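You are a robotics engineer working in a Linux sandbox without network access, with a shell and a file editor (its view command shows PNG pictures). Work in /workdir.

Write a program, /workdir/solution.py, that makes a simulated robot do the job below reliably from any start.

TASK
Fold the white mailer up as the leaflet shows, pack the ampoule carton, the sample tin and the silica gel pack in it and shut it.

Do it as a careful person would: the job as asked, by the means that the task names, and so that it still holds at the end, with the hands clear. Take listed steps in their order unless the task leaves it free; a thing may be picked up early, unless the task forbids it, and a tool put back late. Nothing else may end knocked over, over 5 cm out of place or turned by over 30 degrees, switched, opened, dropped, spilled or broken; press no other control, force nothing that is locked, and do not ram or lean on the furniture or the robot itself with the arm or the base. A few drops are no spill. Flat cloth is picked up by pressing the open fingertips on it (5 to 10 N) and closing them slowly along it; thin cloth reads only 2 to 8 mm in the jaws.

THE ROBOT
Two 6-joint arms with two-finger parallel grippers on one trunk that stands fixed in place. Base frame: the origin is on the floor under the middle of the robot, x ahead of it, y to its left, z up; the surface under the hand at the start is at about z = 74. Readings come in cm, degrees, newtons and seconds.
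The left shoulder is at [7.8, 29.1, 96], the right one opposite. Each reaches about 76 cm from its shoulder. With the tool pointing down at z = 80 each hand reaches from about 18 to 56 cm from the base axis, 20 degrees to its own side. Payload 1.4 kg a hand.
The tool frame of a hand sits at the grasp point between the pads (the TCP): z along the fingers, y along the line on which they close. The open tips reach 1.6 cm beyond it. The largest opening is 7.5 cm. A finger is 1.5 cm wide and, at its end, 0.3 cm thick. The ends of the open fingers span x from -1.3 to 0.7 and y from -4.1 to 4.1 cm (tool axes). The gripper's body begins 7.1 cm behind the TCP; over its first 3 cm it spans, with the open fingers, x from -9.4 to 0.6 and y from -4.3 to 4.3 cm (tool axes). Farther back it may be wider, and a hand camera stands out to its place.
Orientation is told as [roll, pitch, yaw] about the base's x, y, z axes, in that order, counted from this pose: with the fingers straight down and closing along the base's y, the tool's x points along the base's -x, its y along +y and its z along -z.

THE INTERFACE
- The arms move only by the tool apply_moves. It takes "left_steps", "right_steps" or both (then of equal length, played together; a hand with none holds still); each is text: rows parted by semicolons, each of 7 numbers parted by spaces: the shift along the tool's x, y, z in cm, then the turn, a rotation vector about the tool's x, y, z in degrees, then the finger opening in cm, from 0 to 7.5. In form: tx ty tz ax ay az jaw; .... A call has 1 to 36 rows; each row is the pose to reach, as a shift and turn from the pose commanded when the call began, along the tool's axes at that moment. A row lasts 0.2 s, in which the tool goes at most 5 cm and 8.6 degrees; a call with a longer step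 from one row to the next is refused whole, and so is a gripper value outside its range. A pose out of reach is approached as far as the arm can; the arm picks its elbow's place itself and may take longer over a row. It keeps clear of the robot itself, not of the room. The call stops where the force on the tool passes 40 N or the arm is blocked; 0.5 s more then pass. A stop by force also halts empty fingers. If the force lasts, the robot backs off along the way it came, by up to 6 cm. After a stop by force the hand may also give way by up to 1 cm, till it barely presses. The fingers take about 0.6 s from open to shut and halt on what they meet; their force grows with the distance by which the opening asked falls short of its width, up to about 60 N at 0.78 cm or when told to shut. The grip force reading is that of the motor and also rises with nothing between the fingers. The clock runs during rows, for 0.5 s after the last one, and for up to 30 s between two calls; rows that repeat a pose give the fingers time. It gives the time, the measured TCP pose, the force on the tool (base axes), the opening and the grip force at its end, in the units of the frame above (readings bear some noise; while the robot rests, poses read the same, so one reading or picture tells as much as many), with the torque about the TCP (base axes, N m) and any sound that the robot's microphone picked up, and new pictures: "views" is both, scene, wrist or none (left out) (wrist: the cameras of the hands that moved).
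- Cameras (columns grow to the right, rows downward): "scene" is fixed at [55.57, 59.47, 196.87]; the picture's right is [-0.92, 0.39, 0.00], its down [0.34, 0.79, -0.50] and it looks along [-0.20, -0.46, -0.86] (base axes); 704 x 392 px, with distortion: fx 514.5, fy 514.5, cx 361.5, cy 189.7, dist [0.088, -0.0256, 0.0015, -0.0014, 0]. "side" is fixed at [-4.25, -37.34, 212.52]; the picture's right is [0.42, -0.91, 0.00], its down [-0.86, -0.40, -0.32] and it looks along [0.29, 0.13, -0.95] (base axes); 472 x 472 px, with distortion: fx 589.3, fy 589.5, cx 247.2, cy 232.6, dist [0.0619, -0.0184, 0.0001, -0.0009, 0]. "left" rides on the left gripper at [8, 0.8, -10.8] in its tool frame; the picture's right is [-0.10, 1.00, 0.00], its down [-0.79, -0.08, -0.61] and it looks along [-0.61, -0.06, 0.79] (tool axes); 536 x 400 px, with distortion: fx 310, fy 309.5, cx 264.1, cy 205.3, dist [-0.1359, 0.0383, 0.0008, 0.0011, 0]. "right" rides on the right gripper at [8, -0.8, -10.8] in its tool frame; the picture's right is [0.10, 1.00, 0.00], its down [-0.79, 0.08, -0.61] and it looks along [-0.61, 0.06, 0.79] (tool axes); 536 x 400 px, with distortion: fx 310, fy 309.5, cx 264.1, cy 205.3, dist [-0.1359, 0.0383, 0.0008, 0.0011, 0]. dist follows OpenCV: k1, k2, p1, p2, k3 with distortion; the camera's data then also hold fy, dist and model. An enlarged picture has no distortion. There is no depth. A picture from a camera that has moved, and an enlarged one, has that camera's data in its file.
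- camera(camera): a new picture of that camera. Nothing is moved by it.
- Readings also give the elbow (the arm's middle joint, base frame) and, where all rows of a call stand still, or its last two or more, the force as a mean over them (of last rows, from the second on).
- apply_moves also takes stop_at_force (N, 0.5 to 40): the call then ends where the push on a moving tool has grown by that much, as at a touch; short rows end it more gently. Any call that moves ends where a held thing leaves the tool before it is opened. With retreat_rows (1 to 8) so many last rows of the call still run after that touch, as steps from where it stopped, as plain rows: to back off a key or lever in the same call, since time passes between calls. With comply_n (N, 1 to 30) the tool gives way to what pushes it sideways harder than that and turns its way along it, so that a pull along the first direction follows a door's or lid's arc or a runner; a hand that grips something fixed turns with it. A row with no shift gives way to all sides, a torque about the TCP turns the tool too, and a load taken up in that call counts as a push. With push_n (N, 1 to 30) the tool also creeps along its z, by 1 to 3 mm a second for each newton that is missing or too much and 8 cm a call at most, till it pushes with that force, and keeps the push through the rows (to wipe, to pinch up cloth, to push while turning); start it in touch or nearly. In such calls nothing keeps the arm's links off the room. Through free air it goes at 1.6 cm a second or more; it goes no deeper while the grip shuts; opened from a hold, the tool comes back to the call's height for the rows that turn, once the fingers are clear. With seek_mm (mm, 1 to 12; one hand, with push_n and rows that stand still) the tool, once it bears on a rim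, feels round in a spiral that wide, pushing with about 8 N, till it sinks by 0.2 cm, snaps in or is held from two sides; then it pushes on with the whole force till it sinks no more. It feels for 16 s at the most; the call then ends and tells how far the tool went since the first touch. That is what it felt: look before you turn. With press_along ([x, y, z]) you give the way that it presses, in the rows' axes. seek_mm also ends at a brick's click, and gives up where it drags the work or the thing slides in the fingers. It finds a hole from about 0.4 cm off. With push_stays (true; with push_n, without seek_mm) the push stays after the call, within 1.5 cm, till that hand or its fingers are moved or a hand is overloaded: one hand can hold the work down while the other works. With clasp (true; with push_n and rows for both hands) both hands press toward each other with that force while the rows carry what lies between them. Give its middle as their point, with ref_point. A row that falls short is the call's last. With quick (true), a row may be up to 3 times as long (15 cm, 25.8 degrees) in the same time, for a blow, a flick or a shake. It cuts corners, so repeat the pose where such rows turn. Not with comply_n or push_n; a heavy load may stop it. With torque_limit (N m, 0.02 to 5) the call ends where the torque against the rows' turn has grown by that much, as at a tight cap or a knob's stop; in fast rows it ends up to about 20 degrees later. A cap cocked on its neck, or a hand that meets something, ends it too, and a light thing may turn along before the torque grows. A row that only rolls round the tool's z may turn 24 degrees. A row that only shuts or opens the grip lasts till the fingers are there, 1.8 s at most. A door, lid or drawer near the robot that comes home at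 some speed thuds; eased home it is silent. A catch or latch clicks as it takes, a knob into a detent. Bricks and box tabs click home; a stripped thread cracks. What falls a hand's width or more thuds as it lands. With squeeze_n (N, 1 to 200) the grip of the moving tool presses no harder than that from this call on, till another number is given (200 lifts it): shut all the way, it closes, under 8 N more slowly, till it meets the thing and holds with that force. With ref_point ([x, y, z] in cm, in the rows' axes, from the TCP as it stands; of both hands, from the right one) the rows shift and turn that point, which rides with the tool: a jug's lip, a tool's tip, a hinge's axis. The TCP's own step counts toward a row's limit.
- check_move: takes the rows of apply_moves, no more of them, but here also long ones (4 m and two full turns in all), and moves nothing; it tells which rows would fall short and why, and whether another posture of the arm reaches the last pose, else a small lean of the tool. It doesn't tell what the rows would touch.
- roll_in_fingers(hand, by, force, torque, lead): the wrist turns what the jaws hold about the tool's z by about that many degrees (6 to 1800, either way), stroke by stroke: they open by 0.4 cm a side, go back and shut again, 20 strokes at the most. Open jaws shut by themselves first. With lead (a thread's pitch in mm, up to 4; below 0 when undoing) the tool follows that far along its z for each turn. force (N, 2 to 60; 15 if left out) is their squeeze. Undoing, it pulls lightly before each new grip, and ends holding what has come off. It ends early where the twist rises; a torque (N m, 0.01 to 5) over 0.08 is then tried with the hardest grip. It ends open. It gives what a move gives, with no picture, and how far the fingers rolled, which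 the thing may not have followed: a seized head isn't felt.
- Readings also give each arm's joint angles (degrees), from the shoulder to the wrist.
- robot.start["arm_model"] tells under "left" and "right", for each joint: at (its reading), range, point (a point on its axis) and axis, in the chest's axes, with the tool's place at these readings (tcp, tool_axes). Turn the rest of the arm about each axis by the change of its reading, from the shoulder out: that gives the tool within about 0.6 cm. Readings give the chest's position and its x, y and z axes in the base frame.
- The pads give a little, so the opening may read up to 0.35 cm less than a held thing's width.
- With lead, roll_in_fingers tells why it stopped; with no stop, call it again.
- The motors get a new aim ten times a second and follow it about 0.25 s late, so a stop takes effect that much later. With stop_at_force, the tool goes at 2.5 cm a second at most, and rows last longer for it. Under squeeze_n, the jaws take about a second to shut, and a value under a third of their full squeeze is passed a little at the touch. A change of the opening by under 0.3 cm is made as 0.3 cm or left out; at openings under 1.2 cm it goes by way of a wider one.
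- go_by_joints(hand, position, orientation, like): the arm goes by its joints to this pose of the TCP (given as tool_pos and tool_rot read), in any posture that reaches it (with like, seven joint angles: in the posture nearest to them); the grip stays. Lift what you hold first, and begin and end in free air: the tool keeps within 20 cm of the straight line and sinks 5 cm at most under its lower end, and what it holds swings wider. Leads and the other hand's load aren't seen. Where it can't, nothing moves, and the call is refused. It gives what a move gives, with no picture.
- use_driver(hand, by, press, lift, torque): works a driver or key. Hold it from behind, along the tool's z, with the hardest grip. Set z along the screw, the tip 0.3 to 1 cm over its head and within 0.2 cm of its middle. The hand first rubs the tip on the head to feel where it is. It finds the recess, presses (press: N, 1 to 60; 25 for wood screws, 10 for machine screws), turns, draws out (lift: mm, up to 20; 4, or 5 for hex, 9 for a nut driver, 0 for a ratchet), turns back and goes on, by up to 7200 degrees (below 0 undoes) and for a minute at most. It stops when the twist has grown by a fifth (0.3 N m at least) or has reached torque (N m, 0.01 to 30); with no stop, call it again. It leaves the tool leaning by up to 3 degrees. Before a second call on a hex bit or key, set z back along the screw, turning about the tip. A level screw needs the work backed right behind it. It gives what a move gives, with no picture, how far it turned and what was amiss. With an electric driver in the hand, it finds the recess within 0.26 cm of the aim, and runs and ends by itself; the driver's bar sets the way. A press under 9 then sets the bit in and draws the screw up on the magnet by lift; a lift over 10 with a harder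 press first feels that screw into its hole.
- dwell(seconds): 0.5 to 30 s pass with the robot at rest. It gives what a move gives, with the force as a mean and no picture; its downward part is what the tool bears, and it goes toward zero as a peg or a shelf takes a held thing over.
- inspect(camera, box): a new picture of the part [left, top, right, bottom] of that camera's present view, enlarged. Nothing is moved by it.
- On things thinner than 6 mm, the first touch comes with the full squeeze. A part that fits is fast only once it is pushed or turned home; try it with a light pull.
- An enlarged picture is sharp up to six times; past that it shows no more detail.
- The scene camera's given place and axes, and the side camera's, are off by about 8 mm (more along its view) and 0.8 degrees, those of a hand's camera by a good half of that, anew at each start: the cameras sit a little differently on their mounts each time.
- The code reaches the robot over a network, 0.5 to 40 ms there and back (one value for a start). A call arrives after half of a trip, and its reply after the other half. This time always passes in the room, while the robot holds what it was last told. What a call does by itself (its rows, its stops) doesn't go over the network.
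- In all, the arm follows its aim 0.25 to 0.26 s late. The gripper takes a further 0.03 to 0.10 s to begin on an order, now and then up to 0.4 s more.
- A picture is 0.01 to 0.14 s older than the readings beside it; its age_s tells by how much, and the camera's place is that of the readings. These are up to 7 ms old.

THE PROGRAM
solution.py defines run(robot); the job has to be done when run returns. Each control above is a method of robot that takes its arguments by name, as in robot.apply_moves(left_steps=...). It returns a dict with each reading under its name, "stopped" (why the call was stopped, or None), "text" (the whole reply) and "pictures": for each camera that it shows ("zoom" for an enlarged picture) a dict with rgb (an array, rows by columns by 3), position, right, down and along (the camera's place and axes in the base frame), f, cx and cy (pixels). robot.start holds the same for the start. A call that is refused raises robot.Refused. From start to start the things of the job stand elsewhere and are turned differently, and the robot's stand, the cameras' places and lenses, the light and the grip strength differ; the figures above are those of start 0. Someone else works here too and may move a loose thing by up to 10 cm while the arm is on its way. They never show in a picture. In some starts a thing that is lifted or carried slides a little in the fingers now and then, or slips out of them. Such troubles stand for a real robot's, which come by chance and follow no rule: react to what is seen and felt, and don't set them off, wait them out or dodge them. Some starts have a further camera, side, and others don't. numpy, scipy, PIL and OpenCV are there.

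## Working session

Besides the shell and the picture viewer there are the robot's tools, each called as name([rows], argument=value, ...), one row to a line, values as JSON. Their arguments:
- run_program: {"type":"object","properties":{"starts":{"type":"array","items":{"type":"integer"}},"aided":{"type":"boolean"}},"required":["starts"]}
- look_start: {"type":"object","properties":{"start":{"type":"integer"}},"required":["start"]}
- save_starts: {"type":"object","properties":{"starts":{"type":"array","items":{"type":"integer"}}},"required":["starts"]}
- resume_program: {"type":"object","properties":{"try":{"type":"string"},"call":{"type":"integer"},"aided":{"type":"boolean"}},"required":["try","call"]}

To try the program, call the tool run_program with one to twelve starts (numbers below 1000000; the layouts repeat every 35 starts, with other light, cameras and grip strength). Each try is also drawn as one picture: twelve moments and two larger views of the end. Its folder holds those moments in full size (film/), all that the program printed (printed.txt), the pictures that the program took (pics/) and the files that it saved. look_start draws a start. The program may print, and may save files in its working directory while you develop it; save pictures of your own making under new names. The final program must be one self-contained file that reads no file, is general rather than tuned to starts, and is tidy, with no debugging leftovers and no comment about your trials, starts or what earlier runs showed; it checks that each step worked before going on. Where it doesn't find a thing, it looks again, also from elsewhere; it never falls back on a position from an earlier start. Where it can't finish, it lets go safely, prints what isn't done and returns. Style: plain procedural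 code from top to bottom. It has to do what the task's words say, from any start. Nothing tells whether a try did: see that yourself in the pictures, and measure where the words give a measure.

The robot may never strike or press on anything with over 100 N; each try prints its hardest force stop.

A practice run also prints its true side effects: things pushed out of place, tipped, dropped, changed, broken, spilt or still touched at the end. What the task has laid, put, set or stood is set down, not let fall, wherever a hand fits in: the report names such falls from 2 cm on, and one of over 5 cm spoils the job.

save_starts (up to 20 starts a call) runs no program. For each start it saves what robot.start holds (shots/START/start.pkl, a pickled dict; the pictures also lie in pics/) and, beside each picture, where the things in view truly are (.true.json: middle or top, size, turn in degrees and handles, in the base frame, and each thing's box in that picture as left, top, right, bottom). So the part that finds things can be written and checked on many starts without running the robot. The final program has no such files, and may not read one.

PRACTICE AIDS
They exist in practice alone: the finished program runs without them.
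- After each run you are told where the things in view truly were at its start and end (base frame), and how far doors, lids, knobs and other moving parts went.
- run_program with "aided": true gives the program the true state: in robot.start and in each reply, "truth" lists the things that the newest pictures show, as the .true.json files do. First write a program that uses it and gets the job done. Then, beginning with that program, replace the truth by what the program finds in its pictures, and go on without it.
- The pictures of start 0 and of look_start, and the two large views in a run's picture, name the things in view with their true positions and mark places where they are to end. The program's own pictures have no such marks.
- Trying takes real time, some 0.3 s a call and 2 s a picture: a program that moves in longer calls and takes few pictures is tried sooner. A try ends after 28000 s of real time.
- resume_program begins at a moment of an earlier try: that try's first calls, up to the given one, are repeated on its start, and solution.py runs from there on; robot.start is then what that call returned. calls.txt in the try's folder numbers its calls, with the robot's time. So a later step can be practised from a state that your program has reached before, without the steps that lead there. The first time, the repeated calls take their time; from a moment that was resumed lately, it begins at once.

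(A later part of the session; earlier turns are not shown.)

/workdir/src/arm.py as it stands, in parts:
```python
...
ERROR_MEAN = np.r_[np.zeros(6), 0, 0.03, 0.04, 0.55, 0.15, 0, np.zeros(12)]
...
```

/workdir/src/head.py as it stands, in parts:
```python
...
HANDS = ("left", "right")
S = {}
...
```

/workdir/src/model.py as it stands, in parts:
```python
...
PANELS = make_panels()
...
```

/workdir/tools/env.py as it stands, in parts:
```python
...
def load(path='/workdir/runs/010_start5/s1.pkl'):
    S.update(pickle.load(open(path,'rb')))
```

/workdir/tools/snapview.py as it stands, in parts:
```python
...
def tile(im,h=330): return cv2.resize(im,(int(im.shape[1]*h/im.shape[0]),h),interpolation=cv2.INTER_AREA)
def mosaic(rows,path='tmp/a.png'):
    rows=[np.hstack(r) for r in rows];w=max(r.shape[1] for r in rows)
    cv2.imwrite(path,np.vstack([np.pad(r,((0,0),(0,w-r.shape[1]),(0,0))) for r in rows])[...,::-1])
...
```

```bash
cd /workdir; cat exp/common.py exp/mech.py exp/full.py exp/n1.py src/steps.py build.py; cat tools/env.py tools/starts.py
```

```text
import pickle, time
np.set_printoptions(precision=2, suppress=True, linewidth=160)
def truth(reply=None):
    return {t['name'].replace('white mailer ',''):t for t in (reply or S['reply']).get('truth',[])}
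def true_box(T):
    m=T['white mailer'];c=np.array(m['centre']);a0=m['yaw'];es=[0];ws=[20]
    for k,t in T.items():
        if 'outer wall' in k:
            d=np.array(t['pivot'])-c; sg=1 if 'right' in k else -1
            es.append(wrap(np.degrees(np.arctan2(sg*d[1],sg*d[0]))-a0));ws.append(d@d)
    return np.r_[c[:2],a0+np.average(es,weights=ws)]
def report(tag,cam=None):
    r=S['robot'].camera(camera='scene') if cam else S['reply']
    T=truth(r); m=T.get('white mailer',{})
    print('#',tag,'t',S['reply']['time'],m.get('centre'),m.get('yaw'),m.get('tilt'),{k:round(t['now']) for k,t in T.items() if abs(t.get('now',0))>0.6})
    return T
def extra():
    for l in S['reply']['text'].split('\n'):
        if not l.startswith(('left_','right_','time','chest','head','left joints','right joints')): print('   >>',l)
def save_state(name):
    pickle.dump({k:v for k,v in S.items() if k not in('robot','sightings','reply')},open(name+'.pkl','wb'))
def quick_calibration():
    S['box']=true_box(truth());S['lays']=[S['box'].copy()];S['sightings']=[]
    c=np.r_[S['box'][:2],TABLE]
    for hand,s in (('left',1),('right',-1)):
        other=HANDS[s>0]
        swing(other,[26,-s*28,92],from_rpy([0,0,0]))
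        for k,(roll,pitch,yaw,z) in enumerate([(0,0,-30,88),(20,-10,-70,82),(-20,-30,-40,80),(-10,15,-80,84),(10,10,10,81),(15,-25,20,84)]):
            R=from_rpy([s*roll,pitch,s*yaw]);d=R@np.array([-.35,0,.93]);cam=R@np.array([8,0,-12.4])
            p=c-cam-d*(74-z-cam[2])/d[2];p[2]=z;p[0]=max(p[0],26)
            try: swing(hand,p,R,7.5,views='wrist')
            except Trouble as e: log(e);continue
            sh=shot_of(hand,S['reply']['pictures'][hand]);sh['tips']=fingertips_in(sh)
            ok=sight_blank(sh,[40,40,30,20,20,12,8,5,3,3,3])
            if ok:S['sightings'].append(sh)
            else: print('not sighted',hand,k)
    swing('right',[26,-28,92],from_rpy([0,0,0]))
    sh=look('scene')
    if sight_blank(sh,[12,12,8,5,3,3]):S['sightings'].append(sh)
    b=S['box'].copy();calibrate();S['boxoff']=S['box']-b
    log('true',b,'fit',S['box'],np.array([s['misfit'] for s in S['sightings']]),[s.get('tips') is not None for s in S['sightings']])
    for k,v in S['error'].items():log(k,v)
def angs(*names):
    T=truth(); m=T.get('white mailer',{})
    return [T[n]['now'] if n in T else None for n in names],m.get('centre'),m.get('yaw'),m.get('tilt')
def resync(hand):
    p,r=read_pose(hand);S['reply']=S['robot'].go_by_joints(hand=hand,position=[float(v) for v in p],orientation=[float(v) for v in to_rpy(r)]);S['aim'][hand]=(p,r);S['meant'].pop(hand,None)
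def rebox(cam='scene'):
    T=truth(S['robot'].camera(camera=cam));S['box']=true_box(T)+S.get('boxoff',0);return S['box']
def drag(goal,N=5,span=10.5):
    b=S['box'];da=wrap(goal[2]-b[2]);c0=np.r_[b[:2],TABLE+.28];c1=np.r_[goal[:2],TABLE+.28]
    R={h:from_rpy([0,-12,-s*20]) for h,s in(('left',1),('right',-1))}
    def at(t,dz): return {h:(c0+t*(c1-c0)+turn(Z,da*(t-.5))@Y*s*span+dz*Z,R[h],0) for h,s in(('left',1),('right',-1))}
    def go(L,**k): return move({h:[p[h] for p in L] for h in HANDS},**k)
    go([at(0,8),at(0,.8)]);go([at(0,-.1)],step=.3)
    p0={h:tip_pose(h)[0] for h in HANDS}
    go([at(t,-.1) for t in np.r_[0,0,np.linspace(0,1,7),1,1]],step=.7,push_n=N,press_along=[float(v) for v in S['aim']['left'][1].T@-Z])
    p1={h:tip_pose(h)[0] for h in HANDS};F=[S['reply'][h+'_contact_force'] for h in HANDS]
    go([at(1,4)])
    for h in HANDS:resync(h)
    ang=lambda p:np.degrees(np.arctan2(*(p['left']-p['right'])[1::-1]))
    b=b.copy();rebox()
    log('drag want',goal-b,'got',S['box']-b,'tips',(p1['left']+p1['right']-p0['left']-p0['right'])[:2]/2,ang(p1)-ang(p0),F)
def zoom(tag,c=(0,2,4),r=20,cams=('scene','side')):
    ims=[]
    for cam in cams:
        key='cam_'+cam
        if key not in S: S[key]=look(cam)
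        sh=S[key];P=W(*c);u=project(sh,P)[0];k=r*sh['f'][0]/np.linalg.norm(P-sh['pose'][0])
        h,w=sh['rgb'].shape[:2]
        rep=S['robot'].inspect(camera=cam,box=[int(max(0,u[0]-k)),int(max(0,u[1]-k)),int(min(w,u[0]+k)),int(min(h,u[1]+k))])
        im=rep['pictures']['zoom']['rgb'];ims.append(cv2.resize(im,(int(500*im.shape[1]/im.shape[0]),500),interpolation=cv2.INTER_AREA))
    cv2.imwrite('z_%s.png'%tag,np.hstack(ims)[...,::-1])
def see_box(hand):
    from scipy.optimize import least_squares
    sh=look(hand)
    if not sight_blank(sh,[30,20,12,8,5,3,3]): print('no sight');return
    u,ins=project(sh,OUTLINE,sh['sighted']);P=OUTLINE[ins]
    f=lambda b:(project(sh,P@box_frame(b)[1].T+box_frame(b)[0])[0]-u[ins]).ravel()
    r=least_squares(f,S['box']);print('seen',hand,r.x,'rms',np.sqrt(np.mean(r.fun**2)));return r.x
def show(tag,*names):
    a=angs(*names);print('  ',tag,*[x for h in HANDS for x in(h[0],B(tip_pose(h)[0]).round(1),(np.array(S['reply'][h+'_contact_force'])@box_frame()[1]).round().astype(int))],*['-' if v is None else round(v) for v in a[0]],'|',*(a[1] or [])[:2],a[2],a[3] or '')
def guarded(f):
    def run(robot):
        restore(robot);S['strict']=True
        try: f()
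        except Trouble as e:
            import traceback;print([(x.name,x.lineno) for x in traceback.extract_tb(e.__traceback__)],e);show('end');report('end','side');zoom('end',(0,0,4),22)
    return run
def mark(name): save_state(name);print('saved',name,'t',S['reply']['time'])
def peek(hand,tag,c,r):
    sh=look(hand);P=W(*c);u=project(sh,P)[0];k=r*sh['f'][0]/np.linalg.norm(P-sh['pose'][0]);h,w=sh['rgb'].shape[:2]
    rep=S['robot'].inspect(camera=hand,box=[int(max(0,u[0]-k)),int(max(0,u[1]-k)),int(min(w,u[0]+k)),int(min(h,u[1]+k))])
    cv2.imwrite('z_%s.png'%tag,rep['pictures']['zoom']['rgb'][...,::-1])
TNAMES={'front wall':'front','back wall':'back','lid':'lid','tuck flap':'tuck'}
for w,c in(('left','L'),('right','R')):TNAMES.update({w+' outer wall':'wall '+c,w+' wall top':'top '+c,w+' inner wall':'inner '+c,w+' front ear':'front ear '+c,w+' back ear':'back ear '+c,w+' lid wing':'wing '+c})
def abbr(k): return {'wall':'O','wing':'W','top':'T','inner':'I'}.get(k[:-2],''.join(w[0] for w in k[:-2].split()))+k[-1] if k[-1] in 'LR' else k[0].upper() if k in('front','back') else k[0]
import inspect
real_survey=survey;real_look=look
def look(name,box=None):
    r=S['robot'].camera(camera=name) if box is None else S['robot'].inspect(camera=name,box=[int(v) for v in box])
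    S.setdefault('T',{}).update(truth(r));sh=shot_of(name,r['pictures'][name if box is None else 'zoom']);S.setdefault('took',[]).append(sh)
    return sh
def log(*a): print(*a,file=open('detail.txt','a'))
def survey(ranges=None):
    S['T']={};S['took']=[];old=S['box'].copy();olda=dict(S['angles']);S['nsnap']=S.get('nsnap',0)+1;who=[f.function for f in inspect.stack()[1:4]];who='/'.join([w for w in who if w not in('take_stock','until','<lambda>','staged')][:2]);ok=False
    try: real_survey(ranges);ok=True
    finally:
        T=S['T'];seen={TNAMES[k]:t['now'] for k,t in T.items() if k in TNAMES};tb=true_box(T)+S.get('boxoff',0) if 'white mailer' in T else S['box']
        pickle.dump(dict(tag=who,shots=[{k:v for k,v in s.items() if k not in('white','hidden')} for s in S['took']],box=tb,old=old,olda=olda,ranges=ranges,ang={**S['angles'],**seen},seen=list(seen),error=S['error'],arm=S['arm'],tints=S['tints'],
            q={h:read_joints(h) for h in HANDS},jaw={h:S['reply'][h+'_width'] for h in HANDS}),open('snap%02d.pkl'%S['nsnap'],'wb'))
        e=S['box']-tb;e[2]=wrap(e[2]);A=S['angles'];f=S.get('fit',dict(found={0:0},seen={0:0}))
        bad=['%s%d(true %d)'%(abbr(k),round(A[k]),round(v)) for k,v in seen.items() if abs(A[k]-v)>(9 if k[:3] in('top','inn','win') else 5)]
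        line=('%d %s t%.0f'%(S['nsnap'],who,S['reply']['time']),S['box'].round(1),'%d/%d'%(sum(f['found'].values()),sum(f['seen'].values())),' '.join('%s%d'%(abbr(k),round(A[k])) for k in (ranges or {}) if len(ranges)<8),*(['ERR',e.round(1)] if np.abs(e/(.3,.3,1.2)).max()>1 else []),*bad,'' if ok else 'FAILED')
        log(*line,f.get('spread'),{abbr(k):round(v) for k,v in seen.items() if abs(v)>2},T.get('white mailer',{}).get('tilt'))
        if not ok or bad or 'ERR' in line[4:5] or S.get('verbose') and inspect.stack()[1].function=='take_stock':print(*line)
def staged(stages):
    try:
        for f in stages:f();S.pop('took',0);save_state(f.__name__);log('saved',f.__name__,S['reply']['time'])
        print('DONE locked',len(S['locked']),'t',S['reply']['time'])
    except Trouble as e:
        import traceback;print([(x.name,x.lineno) for x in traceback.extract_tb(e.__traceback__)][1:],e)
def dev_tints():
    S['tints']={};S['scene']=look('scene')
    for sh in [S['scene']]+[look(h) for h in HANDS]:
        im=cv2.GaussianBlur(sh['rgb'].astype('f4'),(0,0),.8)+6;c=np.log(im[...,2]/im[...,0]);o,a=box_frame();P=np.array([[x,y,CARD] for x in np.arange(-30,30,.7) for y in np.arange(-20,35,.7)]);u,ins=project(sh,P@a.T+o);on=panel_at(P)>=0
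        v=sample(c,u);br=sample(sh['rgb'][...,0],u)>100;S['tints'][sh['name']]=(np.percentile(v[ins&~on&br],30),np.median(v[ins&on&br]))
def st_place():
    for h,s in(('left',1),('right',-1)):swing(h,[32,14*s,88],from_rpy([0,-12,-20*s]),0)
    goal=np.array([38.3,0,-85.5])
    for k in range(8):
        d=goal-S['box'];d[2]=wrap(d[2])
        if np.abs(d/[.6,1,3]).max()<1:break
        d=d*(1.35,1.35,1.9)+np.sign(d)*(.4,.3,2)*(np.abs(d/[.6,1,3])>.5);d=d/max(1,np.abs(d/[7,7,30]).max());drag(S['box']+d,4)
    for s in(-1,1):park(s)
    dev_tints();take_stock()
real_send=send
def send(rows,**k):
    try: return real_send(rows,**k)
    except Trouble as e:
        log('TROUBLE t',S['reply']['time'],[(f.function,f.lineno) for f in inspect.stack()[1:5]],[l[:300] for l in S['reply']['text'].split('\n') if 'out of reach' in l or 'stopped' in l],{h:(B(tip_pose(h)[0]).round(1),force(h)) for h in HANDS});raise
def wshow(tag,names):
    T=truth(S['robot'].camera(camera='scene'));m=T['white mailer']
    print(tag,*[x for h in HANDS for x in(h[0],B(tip_pose(h)[0]).round(1),(force(h)@box_frame()[1]).round().astype(int))],' '.join('%s%d'%(abbr(TNAMES[k]),round(t['now'])) for k,t in T.items() if k in TNAMES and abbr(TNAMES[k]) in names),m['centre'][:2],m['yaw'],m['tilt'] or '')
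def run(robot):
    set_up(robot);quick_calibration();S['verbose']=1
    staged([st_place,fold_walls,fold_all_ears,fold_sides,shut])
VIEWS=[((27,28,100),(0,10,0),7.5),((36,30,100),(0,-18,5),0),((34,17,97),(5,-12,-35),7.5),((38,20,92),(22,-5,-75),7.5)]
def run(robot):
    set_up(robot);shots=[];T=truth();S['T']=dict(T)
    arms=lambda:{h:(read_joints(h),S['reply'][h+'_width']) for h in HANDS}
    def take(c,box=None):
        sh=look(c,box);sh['arms']=arms();shots.append(sh)
    for c,p in robot.start['pictures'].items():
        if c!='side':sh=shot_of(c,p);sh['arms']=arms();shots.append(sh)
    def go(side,v):
        (x,y,z),(r,p,w),j=v;swing(hand_on(side),[x,-side*y,z],from_rpy([-side*r,p,-side*w]),j)
    for side in(-1,1):go(side,VIEWS[0])
    take('scene')
    for side in(-1,1):
        for v in VIEWS:go(side,v);take(hand_on(side))
        go(side,VIEWS[0])
    S['scene']=shots[3];u=project(S['scene'],np.array([[x,y,74.] for x in(15,75) for y in(-45,45)]))[0]
    take('scene',[*np.clip(u.min(0),0,None),*np.minimum(u.max(0),(704,392))])
    for n in('ampoule carton','sample tin','silica gel pack'):
        if n not in S['T']:continue
        c=np.array(S['T'][n]['centre']);h=HANDS[int(n[1]=='i')];b=S['arm'][h]['points'][0];d=(c-b)[:2];r=np.linalg.norm(d);d/=r
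        try:swing(h,np.r_[c[:2]+d*(min(r+2,52)-r),86],turn(Z,np.degrees(np.arctan2(d[1],d[0])))@from_rpy([0,-np.interp(r,[42,60],[0,25]),0]),7.5);take(h)
        except Trouble as e:print(n,e)
    pickle.dump(dict(shots=shots,T=S['T'],arm=S['arm']),open('startup.pkl','wb'))
# ---------------------------------------------------------------- the job
def until(done, step, ranges, what, tries=3):
    """Do a step, again if need be, until the pictures show it done.

    ranges holds (least, meant, most) for the angle of each crease that the step may bend."""
    for _ in range(tries):
        if done(S["angles"]):
            return
        before = dict(S["angles"])
        try:
            step()
            take_stock(ranges)
        except Trouble as trouble:
            print("%s: %s" % (what, trouble))
            back_off()
            take_stock({name: (low, before[name], high) for name, (low, _, high) in ranges.items()})
    if not done(S["angles"]):
        raise Trouble(what + " did not succeed")


def fold_walls():
    until(lambda a: a["wing L"] > 18, lift_wing, {"wing L": (0, 28, 60)}, "lifting the lid wing")
    until(lambda a: a["front"] > 11, crease_front, {"front": (0, 16, 40)}, "creasing the front wall")
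    until(lambda a: a["back"] > 76, fold_back,
          {"back": (0, 87, 100), "lid": (-50, -33, 10), "back ear L": (-60, -33, 0), "back ear R": (-60, -42, 0)},
          "folding the back wall")
    until(lambda a: a["front"] > 79, fold_front,
          {"front": (0, 86, 100), "front ear L": (-60, -33, 0), "front ear R": (-60, -33, 0)}, "folding the front wall")


def fold_all_ears():
    for side in (-1, 1):
        ears = [named("front ear", side), named("back ear", side)]
        until(lambda a: min(a[ear] for ear in ears) > 62, lambda: fold_ears(side),
              {"front": (62, 79, 92), "back": (62, 77, 92), **dict.fromkeys(ears, (-60, 79, 100))},
              "folding the %s ears in" % hand_on(side))
    until(lambda a: min(a["front"], a["back"]) > 77, straighten_walls, {"front": (62, 85, 92), "back": (62, 83, 92)},
          "standing the walls upright")


def fold_sides():
    for side in (1, -1):
        wall, top, inner = (named(panel, side) for panel in ("wall", "top", "inner"))
        until(lambda a: wall in S["locked"] or (a[wall] > 80 and a[top] + a[inner] > 150), lambda: fold_side(side),
              {wall: (0, 90, 92), inner: (0, 98, 100)}, "folding the %s side" % hand_on(side))


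def shut():
    until(lambda a: a["back"] + a["lid"] > 175, shut_lid, {"lid": (-40, 91, 95)}, "shutting the lid")
import sys,pickle,base64
# build.py exp/file.py [state.pkl]   or   build.py final
parts=open('src/ORDER').read().split()
txt='\n\n'.join(open(f'src/{p}.py').read() for p in parts)
if sys.argv[1]=='final': txt+='\n\n'+open('src/main.py').read()
else:
    txt+='\n\n'+open('exp/common.py').read()+open('exp/mech.py').read()
    if len(sys.argv)>2:
        txt+='\nSTATE=%r\ndef restore(robot):\n    import base64\n    S.update(pickle.loads(base64.b64decode(STATE)));S.update(robot=robot,reply=robot.start);S.setdefault("meant",{})\n'%base64.b64encode(open(sys.argv[2],'rb').read())
    if len(sys.argv)>3:
        d=pickle.load(open(sys.argv[3],'rb'))
        txt+='    S.update(box=np.array(%r),angles=%r,meant={})\n    for h in HANDS:take_up_aim(h)\n'%([float(v) for v in d['box']],{k:float(v) for k,v in d['ang'].items()})
    txt+='\n\n'+open(sys.argv[1]).read()
open('solution.py','w').write(txt)
compile(txt,'solution.py','exec')
import sys,pickle
sys.path.insert(0,'/workdir')
parts=open('/workdir/src/ORDER').read().split()
exec('\n\n'.join(open(f'/workdir/src/{p}.py').read() for p in parts)+'\n'+open('/workdir/exp/common.py').read()+open('/workdir/exp/mech.py').read())
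def load(path='/workdir/runs/010_start5/s1.pkl'):
    S.update(pickle.load(open(path,'rb')))
exec(open('/workdir/tools/fitview.py').read().split("if sys.argv")[0]);import json
class Fake:
    def __init__(s,st):s.start=st
def load_start(n):
    st=pickle.load(open(f'/workdir/shots/{n}/start.pkl','rb'));S.clear();set_up(Fake(st));T={}
    for c in st['pictures']:
        for t in json.load(open(f'/workdir/shots/{n}/pics/000_{c}.true.json'))['things']:T[t['name'].replace('white mailer ','')]=t
    return {c:shot_of(c,p) for c,p in st['pictures'].items()},T
```

```bash
cd /workdir; cat src/fold.py src/lid.py; cat tools/fitview.py tools/snapview.py
```

```text
# ---------------------------------------------------------------- folding the tray
def lift_wing():
    """Bend the left lid wing up by its edge, so that a finger can get under the blank there."""
    hold("right", 1, 17.5, att(118, 35), 22)
    holding = meant_pose("right")
    rot, jaw, inward, radius = att(90, 20, -14), 3, V(1, 0, 0), 5.67
    corners = tip_corners(rot, jaw)
    lowest = corners[corners[:, 2] < corners[:, 2].min() + 0.3]
    edge = W(-13.88, 19.2, 0) - Z * corners[:, 2].min() - inward * (lowest @ inward).max()

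    def at(angle, overlap, up=0):
        a = np.radians(angle)
        return edge + (radius * (1 - np.cos(a)) + overlap) * inward + (radius * np.sin(a) + up) * Z, rot, jaw

    def countering(newtons):
        return (*holding[:3], holding[3] - newtons * inward)

    swing("left", *at(0, -0.35, 6))
    move({"left": [at(0, -0.35, 0.8)]})
    move({"left": [at(0, -0.35, -0.25)]}, step=0.3)
    edge = edge + (tip_pose("left")[0] - edge)[2] * Z
    move({"left": [at(0, -0.35, -0.05), at(0, 3.4, 0.07)], "right": [countering(0), countering(6)]}, step=0.4)
    move({"left": [at(0, 3.4, 0.97)]}, step=0.12)
    move({"left": [at(angle, 3.4, 0.1) for angle in np.linspace(15, 34, 4)]}, step=0.35)
    move({"left": [at(34, -2.2), at(0, -1, 1)], "right": [countering(0)]}, step=1.2)
    move({"left": [at(0, -1, 0.1)]}, step=0.3)
    move({"left": [at(0, 2, 0.15), at(15, 2.2, -0.2), at(30, 2, -0.6), at(45, 1.4, -1)], "right": [countering(3)]}, step=0.5)
    move({"left": [at(angle, 0.9, -1.3) for angle in (55, 62, 70)], "right": [countering(0)]}, step=0.7)
    shift("left", V(-5, 0, 0), V(-7, 0, 2), step=1)
    let_up("right", 5)


def under_lid(crease, angle):
    """The left hand's pose under the lid when all beyond a crease has been lifted by this angle."""
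    rot = keyed([0, 90, 130], [(95, 12, -56), (80, 0, -50), (80, 5, -35)])(angle)
    p = against("lid", {crease: angle}, -6.6, 18.5, rot) + V(np.interp(angle, [0, 20, 50], [-2.6, -1.3, 0]), 0, 0)
    return np.r_[p[:2], max(p[2], TABLE + 0.9)], rot, 0


def slip_under_wing():
    rot = under_lid("back", 0)[1]
    swing("left", W(-19, 18.5, 6), rot, 0)
    move({"left": [(W(-17, 18.5, 3), rot, 0), (W(-14.5, 18.5, 0.7), rot, 0), (W(-11, 18.5, 0.7), rot, 0)]}, step=1)


def crease_front():
    """Pin the front wall and lift the rest of the blank, so that the wall stays up far enough for a finger."""
    hold("right", 0, -9, att(168, 22), jaw=4.2)
    slip_under_wing()
    move({"left": [under_lid("base", angle) for angle in (2, 6, 12, 20)]}, step=0.7)
    move({"left": [under_lid("base", angle) for angle in np.linspace(28, 60, 5)]}, step=1.5)
    move({"left": [under_lid("base", angle) for angle in (50, 40, 30, 20, 10, 2)]}, step=2)
    shift("left", V(-7, 0, 0), V(-11, 0, 6), step=2)
    let_up("right", 5)


def fold_back():
    """Fold the back wall far over, so that it springs back upright. The holding hand bends the lid back meanwhile."""
    hold("right", 3, -3, att(125, 22, -27), 22)
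    slip_under_wing()
    move({"left": [under_lid("back", angle) for angle in (2, 6, 12, 20, 30, 45)]}, step=0.8)
    move({"left": [under_lid("back", angle) for angle in np.linspace(55, 110, 7)]}, step=1.5)

    def at(angle, newtons, ahead=0, y=11.3, rot=att(5, 15, -32)):
        return contact("back", {"back": angle}, -4.5, y, rot), rot, 0, newtons * normal("back", {"back": angle + ahead})

    move({"left": [at(111, 3, 0, 14.5, att(42, 8, -36)), at(113, 5)]}, step=0.7)
    move({"left": [at(125, 6), at(135, 9)]}, step=0.4)
    for knot in ((145, 18, 5), (151, 22, 5), (156, 26), (160, 29), (162, 30)):
        if np.linalg.norm(force("left")) < 31:
            move({"left": [at(*knot)] * 2}, step=0.3)
    move({"left": [at(*knot) for knot in ((152, 8, 5), (140, 5, 5), (130, 3), (115, 2), (100, 0), (80, 0))]}, step=0.6)
    shift("left", V(-14, 2, -1))
    move({"left": [(W(-22, 0, 12), att(45, 20, -10), 0)]})
    let_up("right", 7)


def fold_front():
    """Get a finger under the front wall and fold it far over, so that it springs back upright."""
    hold("right", 5.5, 2, att(180, 25, -4), above=8)

    def at(angle, newtons=0, ahead=0, deeper=0):
        rot = keyed([17, 85, 150, 170], [(176, 14, -17), (174, 26, -15), (171, 34, -8), (171, 32, -4)], -1)(angle)
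        p = against("front", {"front": angle}, -4.5, -np.interp(angle, [100, 140], [11, 11.5]), rot) + V(0, deeper, 0)
        return p, rot, 0, newtons * normal("front", {"front": angle + ahead})

    rot = at(0)[1]
    swing("left", W(-10, -12, 11), att(4, 14, 8), 0)
    move({"left": [(W(-4.5, -13.4, 8), rot, 0), (W(-4.5, -13.4, 3), rot, 0)]})
    if S["angles"]["front"] < 45:
        move({"left": [(W(-4.5, -13.2, 0.5), rot, 0)]}, step=1)
        move({"left": [(W(-4.5, -11.5, 0.5), rot, 0), (W(-4.5, -10, 0.6), rot, 0), at(30, deeper=1.8), at(45, deeper=1.5)]},
             step=0.4)
    move({"left": [at(60, 5), at(75, 5)]}, step=0.6)
    survey({"front": (20, max(70, S["angles"]["front"]), 95)})
    move({"left": [at(angle, 5) for angle in (90, 105, 120, 135)]}, step=0.6)
    for knot in ((145, 13, 10), (153, 17, 10), (158, 20, 5), (162, 23)):
        if np.linalg.norm(force("left")) < 29:
            move({"left": [at(*knot)] * 2}, step=0.3)
    move({"left": [at(*knot) for knot in ((152, 8, 5), (140, 5, 5), (120, 3), (100, 1), (85,), (75,))]}, step=0.6)
    shift("left", V(0, -2.5, 0), V(-3, -3, 7))
    let_up("right", 9)


# The hand's attitudes while an ear is at -45, 25, 95, 128 and 160 degrees, told as for the right hand.
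EAR_ATTITUDES = {
    "back ear R": [(0, -45, -2), (30, -4, 29), (38, 0, 33), (48, 6, 35), (48, 14, 42)],
    "back ear L": [(95, 4, 52), (83, 18, 47), (74, 23, 33), (60, 23, 32), (52, 20, 35)],
    "front ear R": [(39, 11, 0), (45, 11, 5), (130, 27, 16), (149, 39, 26), (179, 35, 17)],
    "front ear L": [(22, 2, 12), (52, 18, 25), (96, 36, 36), (150, 39, 23), (180, 35, 17)]}


def fold_ear(side, wall):
    hand, name = hand_on(side), named(wall + " ear", side)
    first = min(S["angles"][name] - 4, 40)

    def at(angle, gap=0):
        angles = {**S["angles"], name: angle}
        rot = keyed([-45, 25, 95, 128, 160], EAR_ATTITUDES[name], side)(angle)
        y = np.interp(angle, [-45, 25, 95, 140], [7.8 if name == "back ear L" else 9.6, 8.4 if wall == "back" else 9, 9.3, 8.3])
        p = (against if angle < 100 else contact)(name, angles, 13.4 * side, y if wall == "back" else -y, rot)
        return p - gap * normal(name, angles), rot, 0

    p, rot, _ = at(first, 1.1)
    way = -5 * rot[:, 2] if wall == "back" else V(2 * side, 0, 4.5)
    swing(hand, W(22 * side, 0, 11), att(75, 5, 25, side), 0)
    swing(hand, p + 1.7 * way + Z, rot, 0)
    move({hand: [(p + way, rot, 0), (p, rot, 0), at(first, 0.2)]}, step=1.2)
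    move({hand: [at(angle) for angle in np.linspace(first, 145, 13)[1:]]}, step=0.8)
    move({hand: [at(160)] * 2}, step=0.4)
    move({hand: [at(angle) for angle in np.linspace(160, 72, 6)[1:]]}, step=1.2)
    shift(hand, V(2 * side, 0, 1), V(7 * side, 0, 7))


def pin_base(side):
    """Hold the base down from inside with the hand of this side."""
    if side > 0:
        hold("right", 5.5, 2, att(180, 25, -4), 18, above=9)
    else:
        hold("left", -4.5, -0.5, att(0, 25), 16, above=9)


def fold_ears(side):
    """Fold the back ear and the front ear of one side far over, so that they stay in."""
    pin_base(-side)
    for wall in ("back", "front"):
        if S["angles"][named(wall + " ear", side)] < 62:
            fold_ear(side, wall)
    let_up(hand_on(-side), 9)


def straighten_walls():
    """Folding the ears leans the front and back walls outward; push them upright again."""
    pin_base(-1)

    def front(angle, newtons=0):
        rot = att(176, 20, -15)
        return against("front", {"front": angle}, 5, -10.5, rot), rot, 0, newtons * normal("front", {"front": angle})

    def back(angle, newtons=0):
        rot = att(0, -45, 5)
        return contact("back", {"back": angle}, 8, 9.3, rot), rot, 0, newtons * normal("back", {"back": angle})

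    p, rot = front(58)[:2]
    swing("right", p + 7 * Z, rot, 0)
    move({"right": [front(58), front(68)]})
    move({"right": [front(85, 2), front(97, 5), front(97, 5), front(85, 1), front(72)]}, step=0.4)
    move({"right": [(p + 7 * Z, rot, 0)]})
    p, rot = back(55)[:2]
    swing("right", W(22, 0, 10), att(60, 0, 20), 0)
    swing("right", p + V(12, 0, 5), rot, 0)
    move({"right": [(p + V(6, 0, 0), rot, 0), back(55), back(68)]}, step=1.2)
    move({"right": [back(85, 3), back(97, 7), back(97, 7), back(85, 1), back(70)]}, step=0.4)
    move({"right": [(p + V(6, 0, 0), rot, 0), (p + V(12, 0, 5), rot, 0)]})
    swing("right", W(22, 0, 12), att(70, 5, 20), 0)
    let_up("left", 9)


def front_grip(side, angle, jaw=0, up=0):
    """The pose in which a hand has the front wall between its fingers while the wall stands at this angle."""
    return W(*on_panel("front", {"front": angle}, 2.5 * side, -9.4 - up)), turn(V(1, 0, 0), 90 - angle) @ att(180, 33, 0, side), jaw


def tilt_front(side, start, end):
    """Turn the front wall, which the hand of this side grips, from one angle to another."""
    hand = hand_on(side)
    p, rot, jaw, push = meant_pose(hand)
    p = p + front_grip(side, end)[0] - front_grip(side, start)[0]
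    move({hand: [(p, turn(V(1, 0, 0), start - end) @ rot, jaw, push)]}, step=0.3)
    S["angles"]["front"] = end


def pinch(hand, pose):
    """Come down astride a wall and shut the jaws on it. pose(jaw, up) gives the hand's pose."""
    swing(hand, *pose(3.5, 7.5))
    before = S["box"]
    survey()
    if np.abs((S["box"] - before) / (2, 2, 6)).max() > 1:
        raise Trouble("the mailer has been moved")
    move({hand: [pose(3.5, 6), pose(3.5, 0)]}, step=1.2)
    move({hand: [pose(0, 0)] * 3})
    if not 0.1 < S["reply"][hand + "_width"] < 0.7:
        raise Trouble("the %s hand did not get hold of the card" % hand)


def raise_side(side, first):
    """Lift the tray a little by its front wall, slide a finger under the side flap and stand the outer wall up."""
    hand, holder, wall = hand_on(side), hand_on(-side), named("wall", side)
    front = S["angles"]["front"]
    pinch(holder, lambda jaw, up: front_grip(-side, front, jaw, up))
    survey()
    attitude = keyed([0, 45, 90], [(90, 8, 52), (90, 14, 50), (90, 22, 42)], side)
    p, rot, jaw, _ = meant_pose(holder)

    def low(x, y, z):
        return W(x * side, y, z), attitude(0), 0

    def at(angle):
        p = contact(named("inner", side), {wall: angle, named("top", side): 8}, 17.3 * side, -2, attitude(angle))
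        return p, attitude(angle), 0, 4 * normal(wall, {wall: angle})

    swing(hand, *low(26, -3, 7))
    move({hand: [low(25.5, -3, 2), low(24.5, -3, 1)], holder: [(p, rot, jaw), (p + 2.5 * Z, rot, jaw)]}, step=1)
    move({hand: [low(22, -3, 1), low(21.8, -3, 2)]}, step=0.7)
    move({hand: [low(21.6, -3, 2.6)], holder: [(p, rot, jaw, -5 * Z)]}, step=0.4)
    if first:
        tilt_front(-side, front, 78)
    press(holder, 16)
    S["angles"].update({named("top", side): 6, named("inner", side): 5})
    survey({wall: (-5, 7, 20)})
    if on_panel(named("inner", side), S["angles"], 22.9 * side, 0)[2] < 1.2:
        raise Trouble("the finger did not get under the side flap")
    move({hand: [low(20.8, -2.5, 4.3), low(19.5, -2.5, 5.6), low(17.5, -2.5, 5.6)]}, step=0.7)
    move({hand: [at(angle) for angle in (33, 45, 60, 75, 90)]}, step=0.5)
    S["angles"].update({named("front ear", side): 90, named("back ear", side): 90, named("top", side): 5})
    survey({wall: (30, 88, 92)})
    if S["angles"][wall] < 72:
        raise Trouble("the side wall did not come up")
    tilt_front(-side, 78 if first else front, 88)


def stand_back_wall(side):
    """Take the free back ear of this side between the fingers and pull the back wall upright by it."""
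    hand, name = hand_on(side), named("back ear", side)
    wall, ear = S["angles"]["back"], S["angles"][name]

    def at(angle, ear_angle, jaw, up=0, newtons=0):
        rot = turn(V(1, 0, 0), angle - 90) @ att(90, 25, 0, side)
        p = W(*on_panel(name, {"back": angle, name: ear_angle}, 12.6 * side, 9.6))
        return p - up * rot[:, 2], rot, jaw, -newtons * Z

    swing(hand, *at(wall, ear, 3.5, 8)[:3])
    move({hand: [at(wall, ear, 3.5)]}, step=1.2)
    move({hand: [at(wall, ear + 6, 0)] * 3})
    move({hand: [at(86, ear + 6, 0, 0, 1)] * 2 + [at(91, ear + 6, 0, 0, 3)] * 2}, step=0.3)
    unpinch(hand)


def seat_side(side, heights):
    """Squeeze the double wall and drag it down, once from each height, until its tabs click into their slots."""
    hand, rot, clicks = hand_on(side), att(90, 30, 0, side), S["clicks"]
    for x, z in heights:
        move({hand: [(W(x * side, -0.7, z), rot, 2.5)]}, step=0.5)
        set_jaw(hand, 0.8)
        move({hand: [(W(8.95 * side, -0.7, max(1.1, z - 1.1)), rot, 0.8, -10 * Z)] * 2}, step=0.3)
        set_jaw(hand, 2.5)
        if S["clicks"] > clicks:
            break
    set_jaw(hand, 3)
    move({hand: [(W(8.95 * side, -0.7, 9), rot, 3)]}, step=1.5)


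def fold_side(side):
    """Stand a side wall up, roll its inner wall over the ears and seat it."""
    hand, holder = hand_on(side), hand_on(-side)
    wall, top, inner = (named(panel, side) for panel in ("wall", "top", "inner"))
    first, clicks = S["angles"][named("wall", -side)] < 70, S["clicks"]
    raise_side(side, first)
    attitude = keyed([0, 45, 90, 130, 180], [(90, 22, 42), (90, 22, 40), (90, 25, 28), (90, 28, 14), (90, 30, 2)], side)

    def at(rolled):
        angles, rot = {wall: 90, top: min(rolled, 80), inner: max(rolled - 80, 0)}, attitude(rolled)
        x = np.interp(rolled, [45, 90, 120, 155], [18.8, 19.3, 19.85, 22]) * side
        span = np.interp(rolled, [40, 75, 180], [11.5, 9.6, 9.45]) - side * on_panel(inner, angles, x, 0, -CARD / 2)[0]
        jaw = max(0, span / abs(rot[:, 1] @ V(1, 0, 0)))
        push = np.interp(rolled, [0, 20, 75, 120], [4, 5, 4, 0]) * normal(inner, angles)
        return contact(inner, angles, x, -0.7, rot, jaw, finger=side), rot, jaw, push

    move({hand: [at(rolled) for rolled in np.r_[np.linspace(12, 75, 7), np.linspace(84, 120, 5)]]}, step=0.6)
    if first:
        unpinch(holder)
        stand_back_wall(-side)
    move({hand: [at(rolled) for rolled in np.linspace(128, 160, 5)]}, step=0.6)
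    if not first:
        unpinch(holder)
    seat_side(side, [(8.6, 1.4)] + [(8.95, 2.6)] * 3)
    S["angles"].update({"back": 89, "front": 88, top: 81})
    if S["clicks"] > clicks:
        S["locked"].update({wall: 89.6, top: 82, inner: 97.3, named("front ear", side): 89.5, named("back ear", side): 89.5})
# ---------------------------------------------------------------- shutting the lid
def tray_grip(jaw=0, up=0):
    return W(4, -5.9, 4.3 + up), att(180, 42), jaw


def hold_tray(goal):
    """Take the tray by its front wall with the right hand, bring it to goal and hold it down there."""
    pinch("right", tray_grip)
    start, path = S["box"], []
    for part in np.linspace(0, 1, 5):
        S["box"] = start + part * (goal - start)
        path.append(tray_grip(0, 0.3))
    move({"right": path + [tray_grip()]}, step=1)
    press("right", 10)
    survey()


def stand_lid():
    """Push the lid from behind until it stays nearly upright."""
    rot, first = att(0, -50, 0, -1), S["angles"]["lid"]

    def at(angle):
        return against("lid", {"back": 89, "lid": angle}, -6, 18.5, rot), rot, 0

    swing("left", W(-22, 2, 14), att(40, -10, 10, -1), 0)
    swing("left", at(min(first - 10, -22))[0] + V(-12, 0, 3), rot, 0)
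    if first < -17:
        move({"left": [(at(first - 10)[0] + V(-6, 0, 0), rot, 0), at(first - 10)]}, step=1.5)
        move({"left": [at(angle) for angle in np.linspace(first, 22, 6)]}, step=0.8)
        move({"left": [at(0), at(-22)]}, step=1)
        shift("left", V(-10, 0, 0))
        S["angles"]["lid"] = -7
    survey()


def wing_pose(side, angle, lid, gap=0):
    """The hand's pose while it folds a wing: one finger pushes the wing, the other waits behind the lid."""
    name, rot = named("wing", side), att(3, -55, 0, side)
    angles = {"back": 90, "lid": lid, name: angle}
    radius, y = np.interp(angle, [60, 130], [4.2, 3.5]), 17.2
    jaw = max(0, radius * np.sin(np.radians(angle)) + np.interp(angle, [0, 60, 100, 125], [0, 1.8, 1.8, 0.7]))
    if angle <= 90:
        p = against(name, angles, (8.21 + radius) * side, y, rot) + rot[:, 1] * side * jaw / 2
    else:
        p = contact(name, angles, (8.21 + radius) * side, y, rot, jaw, finger=-side)
    return p + gap * side * rot[:, 1], rot, jaw


def fold_wing(side, lid):
    """Fold a wing flat against the lid and squeeze both between the fingers."""
    hand = hand_on(side)
    p, rot, _ = wing_pose(side, 0, lid - 6, 1.2)
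    swing(hand, p + V(6 * side, 0, 2), rot, 0)
    move({hand: [(p, rot, 0)]}, step=1.5)
    move({hand: [wing_pose(side, angle, lid) for angle in np.linspace(0, 90, 7)]}, step=0.8)
    move({hand: [wing_pose(side, angle, lid) for angle in (105, 120, 135, 150, 162)]}, step=0.6)
    if set_jaw(hand, 0.3) < 0.5:
        raise Trouble("the %s wing did not fold" % hand)
    S["angles"].update({named("wing", side): 172, "lid": lid})


def leave_wing(side):
    hand = hand_on(side)
    set_jaw(hand, 2)
    move({hand: [wing_pose(side, angle, -1) for angle in (135, 115, 95, 85)]}, step=1)
    shift(hand, V(7 * side, 0, 3))
    S["angles"][named("wing", side)] = 97


def astride(lid, tuck, radius, wider=0, newtons=0, lean=25):
    """The right hand's pose with one finger on the tuck flap, radius from its crease, and the other behind the lid."""
    angles, tilt = {"back": 90, "lid": lid, "tuck": tuck}, np.interp(lid, [12, 55], [0, 38])
    across, face = turn(X, tilt) @ Y, panel_frames(angles)["lid"][0][:, 2]
    rot = turn(V(1, 0, 0), tilt) @ att(180, lean)
    finger = B(contact("tuck", angles, 1, 23.84 + radius, rot, 1, finger=1)) - across / 2
    to_crease = on_panel("lid", angles, 0, 23.84, -CARD / 2) - finger
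    jaw = max(0, max(to_crease @ across, to_crease @ face / (across @ face)) + wider)
    return W(*(finger + across * jaw / 2)), rot, jaw, newtons * normal("tuck", angles)


def fold_tuck():
    """Fold the tuck flap well past square and keep it so between the right hand's fingers."""
    def at(tuck, newtons, wider=0):
        return astride(0.9 * newtons * np.cos(np.radians(tuck)), tuck, 4.4, wider, newtons, np.interp(tuck, [30, 110], [45, 25]))

    p, rot = at(0, 0)[:2]
    swing("right", p + V(10, 1.5, -1), rot, 0)
    move({"right": [(p + V(6, 1.5, 1), rot, 0), (p + V(0, 1.5, 0), rot, 0)]}, step=1.5)
    knots = ((0, 0), (12, 6), (30, 8), (45, 8), (60, 8), (75, 8, 1), (90, 8, 1.5), (102, 7, 1.5), (112, 6, 1.2))
    move({"right": [at(*knot) for knot in knots]}, step=0.6)
    move({"right": [astride(0, tuck, 4.2) for tuck in (118, 126, 126)]}, step=0.6)


def brace_pose(x, gap, up=0):
    rot = att(95, -7, 50, -1)
    return contact("back", {"back": 90}, -x, 9.3, rot) + V(0, gap, up), rot, 0


def shut_lid():
    """Fold both wings and the tuck flap, lead them into the tray and press the lid down."""
    hold_tray(np.array([35.0, 0.0, -92.0]))
    stand_lid()
    fold_wing(-1, np.clip(S["angles"]["lid"] + 3, -12, 6))
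    move({"left": [(*wing_pose(-1, 162, -1)[:2], 0)] * 2}, step=0.5)
    unpinch("right")
    move({"right": [(W(20, -4, 13), *meant_pose("right")[1:3])]})
    S["angles"]["lid"] = -2
    survey()
    fold_wing(1, -2)
    leave_wing(1)
    survey({"wing R": (40, 91, 115)})
    fold_tuck()
    survey({"tuck": (20, 121, 135)})
    if S["angles"]["tuck"] < 100:
        raise Trouble("the tuck flap did not fold")
    leave_wing(-1)
    swing("left", W(-20, 6, 12), att(50, -20, 25, -1), 0)
    swing("left", *brace_pose(13, 2, 2))
    S["angles"]["wing L"] = 135
    survey()
    move({"left": [brace_pose(8, 1.5), brace_pose(3, 1.2)]}, step=1.5)
    move({"left": [brace_pose(3, -0.2)]}, step=0.4)
    knots = ((10, 126, 4.2), (22, 126, 4), (35, 126, 3.8), (48, 126, 3.6), (55, 126, 3.5), (62, 126, 3.4),
             (69, 126, 3.2), (71, 110, 2.8), (71, 100, 2.6))
    move({"right": [astride(*knot) for knot in knots]}, step=0.6)
    rot = turn(V(1, 0, 0), 25) @ att(180, 25)

    def on_lid(angle, newtons=0):
        return contact("lid", {"back": 90, "lid": angle}, 0, 21.6, rot, 6, finger=-1), rot, 6, -newtons * Z

    move({"right": [on_lid(71)]}, step=0.5)
    move({"right": [on_lid(78, 2), on_lid(86, 4), on_lid(91, 6), on_lid(92, 10), on_lid(92, 10)]}, step=0.4)
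    move({"right": [on_lid(85), on_lid(70)]}, step=1)
    shift("right", 7 * Z)
    shift("left", V(0, 1.5, 0), V(-10, 2, 3))
    swing("left", W(-22, 2, 13), att(90, 10, 25, -1), 0)
    S["angles"].update({"back": 91, "tuck": 88, "wing L": 100, "wing R": 91})
exec(open('/workdir/tools/snapview.py').read().split("if __name__")[0])
import time,glob
def load_snap(f):
    d=pickle.load(open(f,'rb'));S['error']=d['error'];S['arm']=d['arm'];S['box']=d['box'];S['tints']=d['tints'];d['shots']=d['shots'][:3];S['locked']={k:d['ang'][k] for c in 'LR' for k in NAMES if k.endswith(' '+c) and k[:4]!='wing' and d['ang']['inner '+c]>90}
    for sh in d['shots']:prepare(sh,{h:(d['q'][h],d['jaw'][h]) for h in HANDS})
    return d
def overlay(sh,box,ang,h=400):
    k=h/sh['rgb'].shape[0];im=tile(sh['rgb'],h).copy();rots,shifts=placed_panels(box,ang)
    cs,_=cv2.findContours(tile(sh['hidden'],h),cv2.RETR_LIST,cv2.CHAIN_APPROX_NONE);cv2.drawContours(im,cs,-1,(0,0,255),1)
    n,P,u,o,g=rims_in(sh,sh['pose'],rots,shifts,RIM_PANEL>=0);e=edge_profiles(sh,u,o,2).max(1)
    for p,v in zip(u,e):cv2.circle(im,tuple(((p+.5)*k).astype(int).tolist()),1,(0,200,0) if v>.25 else (255,0,0),-1)
    return im
if sys.argv[0].endswith('fitview.py'):
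    rows=[]
    for a in sys.argv[1:]:
        r,n=a.split(':');d=load_snap('runs/%s/snap%02d.pkl'%(r,int(n)));f=refine(d['shots'],d['box'],d['ang'],{})
        print(d['tag'],{abbr(k):'%d/%d'%(f['found'][k],f['seen'][k]) for k in NAMES if f['seen'][k]})
        rows.append([overlay(s,f['box'],f['angles']) for s in d['shots']])
    mosaic(rows)
exec(open('/workdir/tools/env.py').read())
def tile(im,h=330): return cv2.resize(im,(int(im.shape[1]*h/im.shape[0]),h),interpolation=cv2.INTER_AREA)
def mosaic(rows,path='tmp/a.png'):
    rows=[np.hstack(r) for r in rows];w=max(r.shape[1] for r in rows)
    cv2.imwrite(path,np.vstack([np.pad(r,((0,0),(0,w-r.shape[1]),(0,0))) for r in rows])[...,::-1])
if __name__=='__main__' and len(sys.argv)>2 and sys.argv[0].endswith('snapview.py'):
    rows=[]
    for n in sys.argv[2:]:
        d=pickle.load(open('runs/%s/snap%02d.pkl'%(sys.argv[1],int(n)),'rb'));print(d['tag'],[s['rgb'].shape for s in d['shots']])
        rows.append([tile(s['rgb']) for s in d['shots']])
    mosaic(rows)
```

```bash
cd /workdir; cat > tools/su.py <<'E'
exec(open('/workdir/tools/fitview.py').read().split("if sys.argv")[0])
def load_su(n,run='097'):
    d=pickle.load(open(f'/workdir/runs/{run}_start{n}/startup.pkl','rb'));S.clear();S['arm']=d['arm'];S['error']={h:ERROR_MEAN.copy() for h in HANDS};S['locked']={};S['angles']=dict.fromkeys(PANELS,0.)
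    return d['shots'],d['T']
E
cat > tmp/s1.py <<'E'
exec(open('/workdir/tools/su.py').read())
sh,T=load_su(int(sys.argv[1]));print([s['name'] for s in sh]);print({k:(v.get('centre'),v.get('yaw'),v.get('size')) for k,v in T.items() if 'pivot' not in v})
t=[tile(s['rgb'],270) for s in sh];mosaic([t[0:4],t[4:8],t[8:12],t[12:]])
E
python3 tmp/s1.py 8
```

```text
['scene', 'right', 'left', 'scene', 'left', 'left', 'left', 'left', 'right', 'right', 'right', 'right', 'scene', 'left', 'left', 'right']
{'white mailer': ([42.6, -8.8, 74.1], -71.0, [18.6, 11.8, 0.3]), 'ampoule carton': ([59.3, 24.4, 74.8], 74.0, [7.0, 4.2, 1.7]), 'inside': (None, -71.0, [14.2, 9.1]), 'sample tin': ([45.1, 20.1, 74.8], -27.0, [4.6, 4.6, 1.7]), 'silica gel pack': ([44.2, -42.7, 74.8], 162.0, [5.0, 3.2, 1.7]), 'leaflet': ([70.3, -44.2, 87.3], -79.0, [42.0, 19.3, 26.5])}
```

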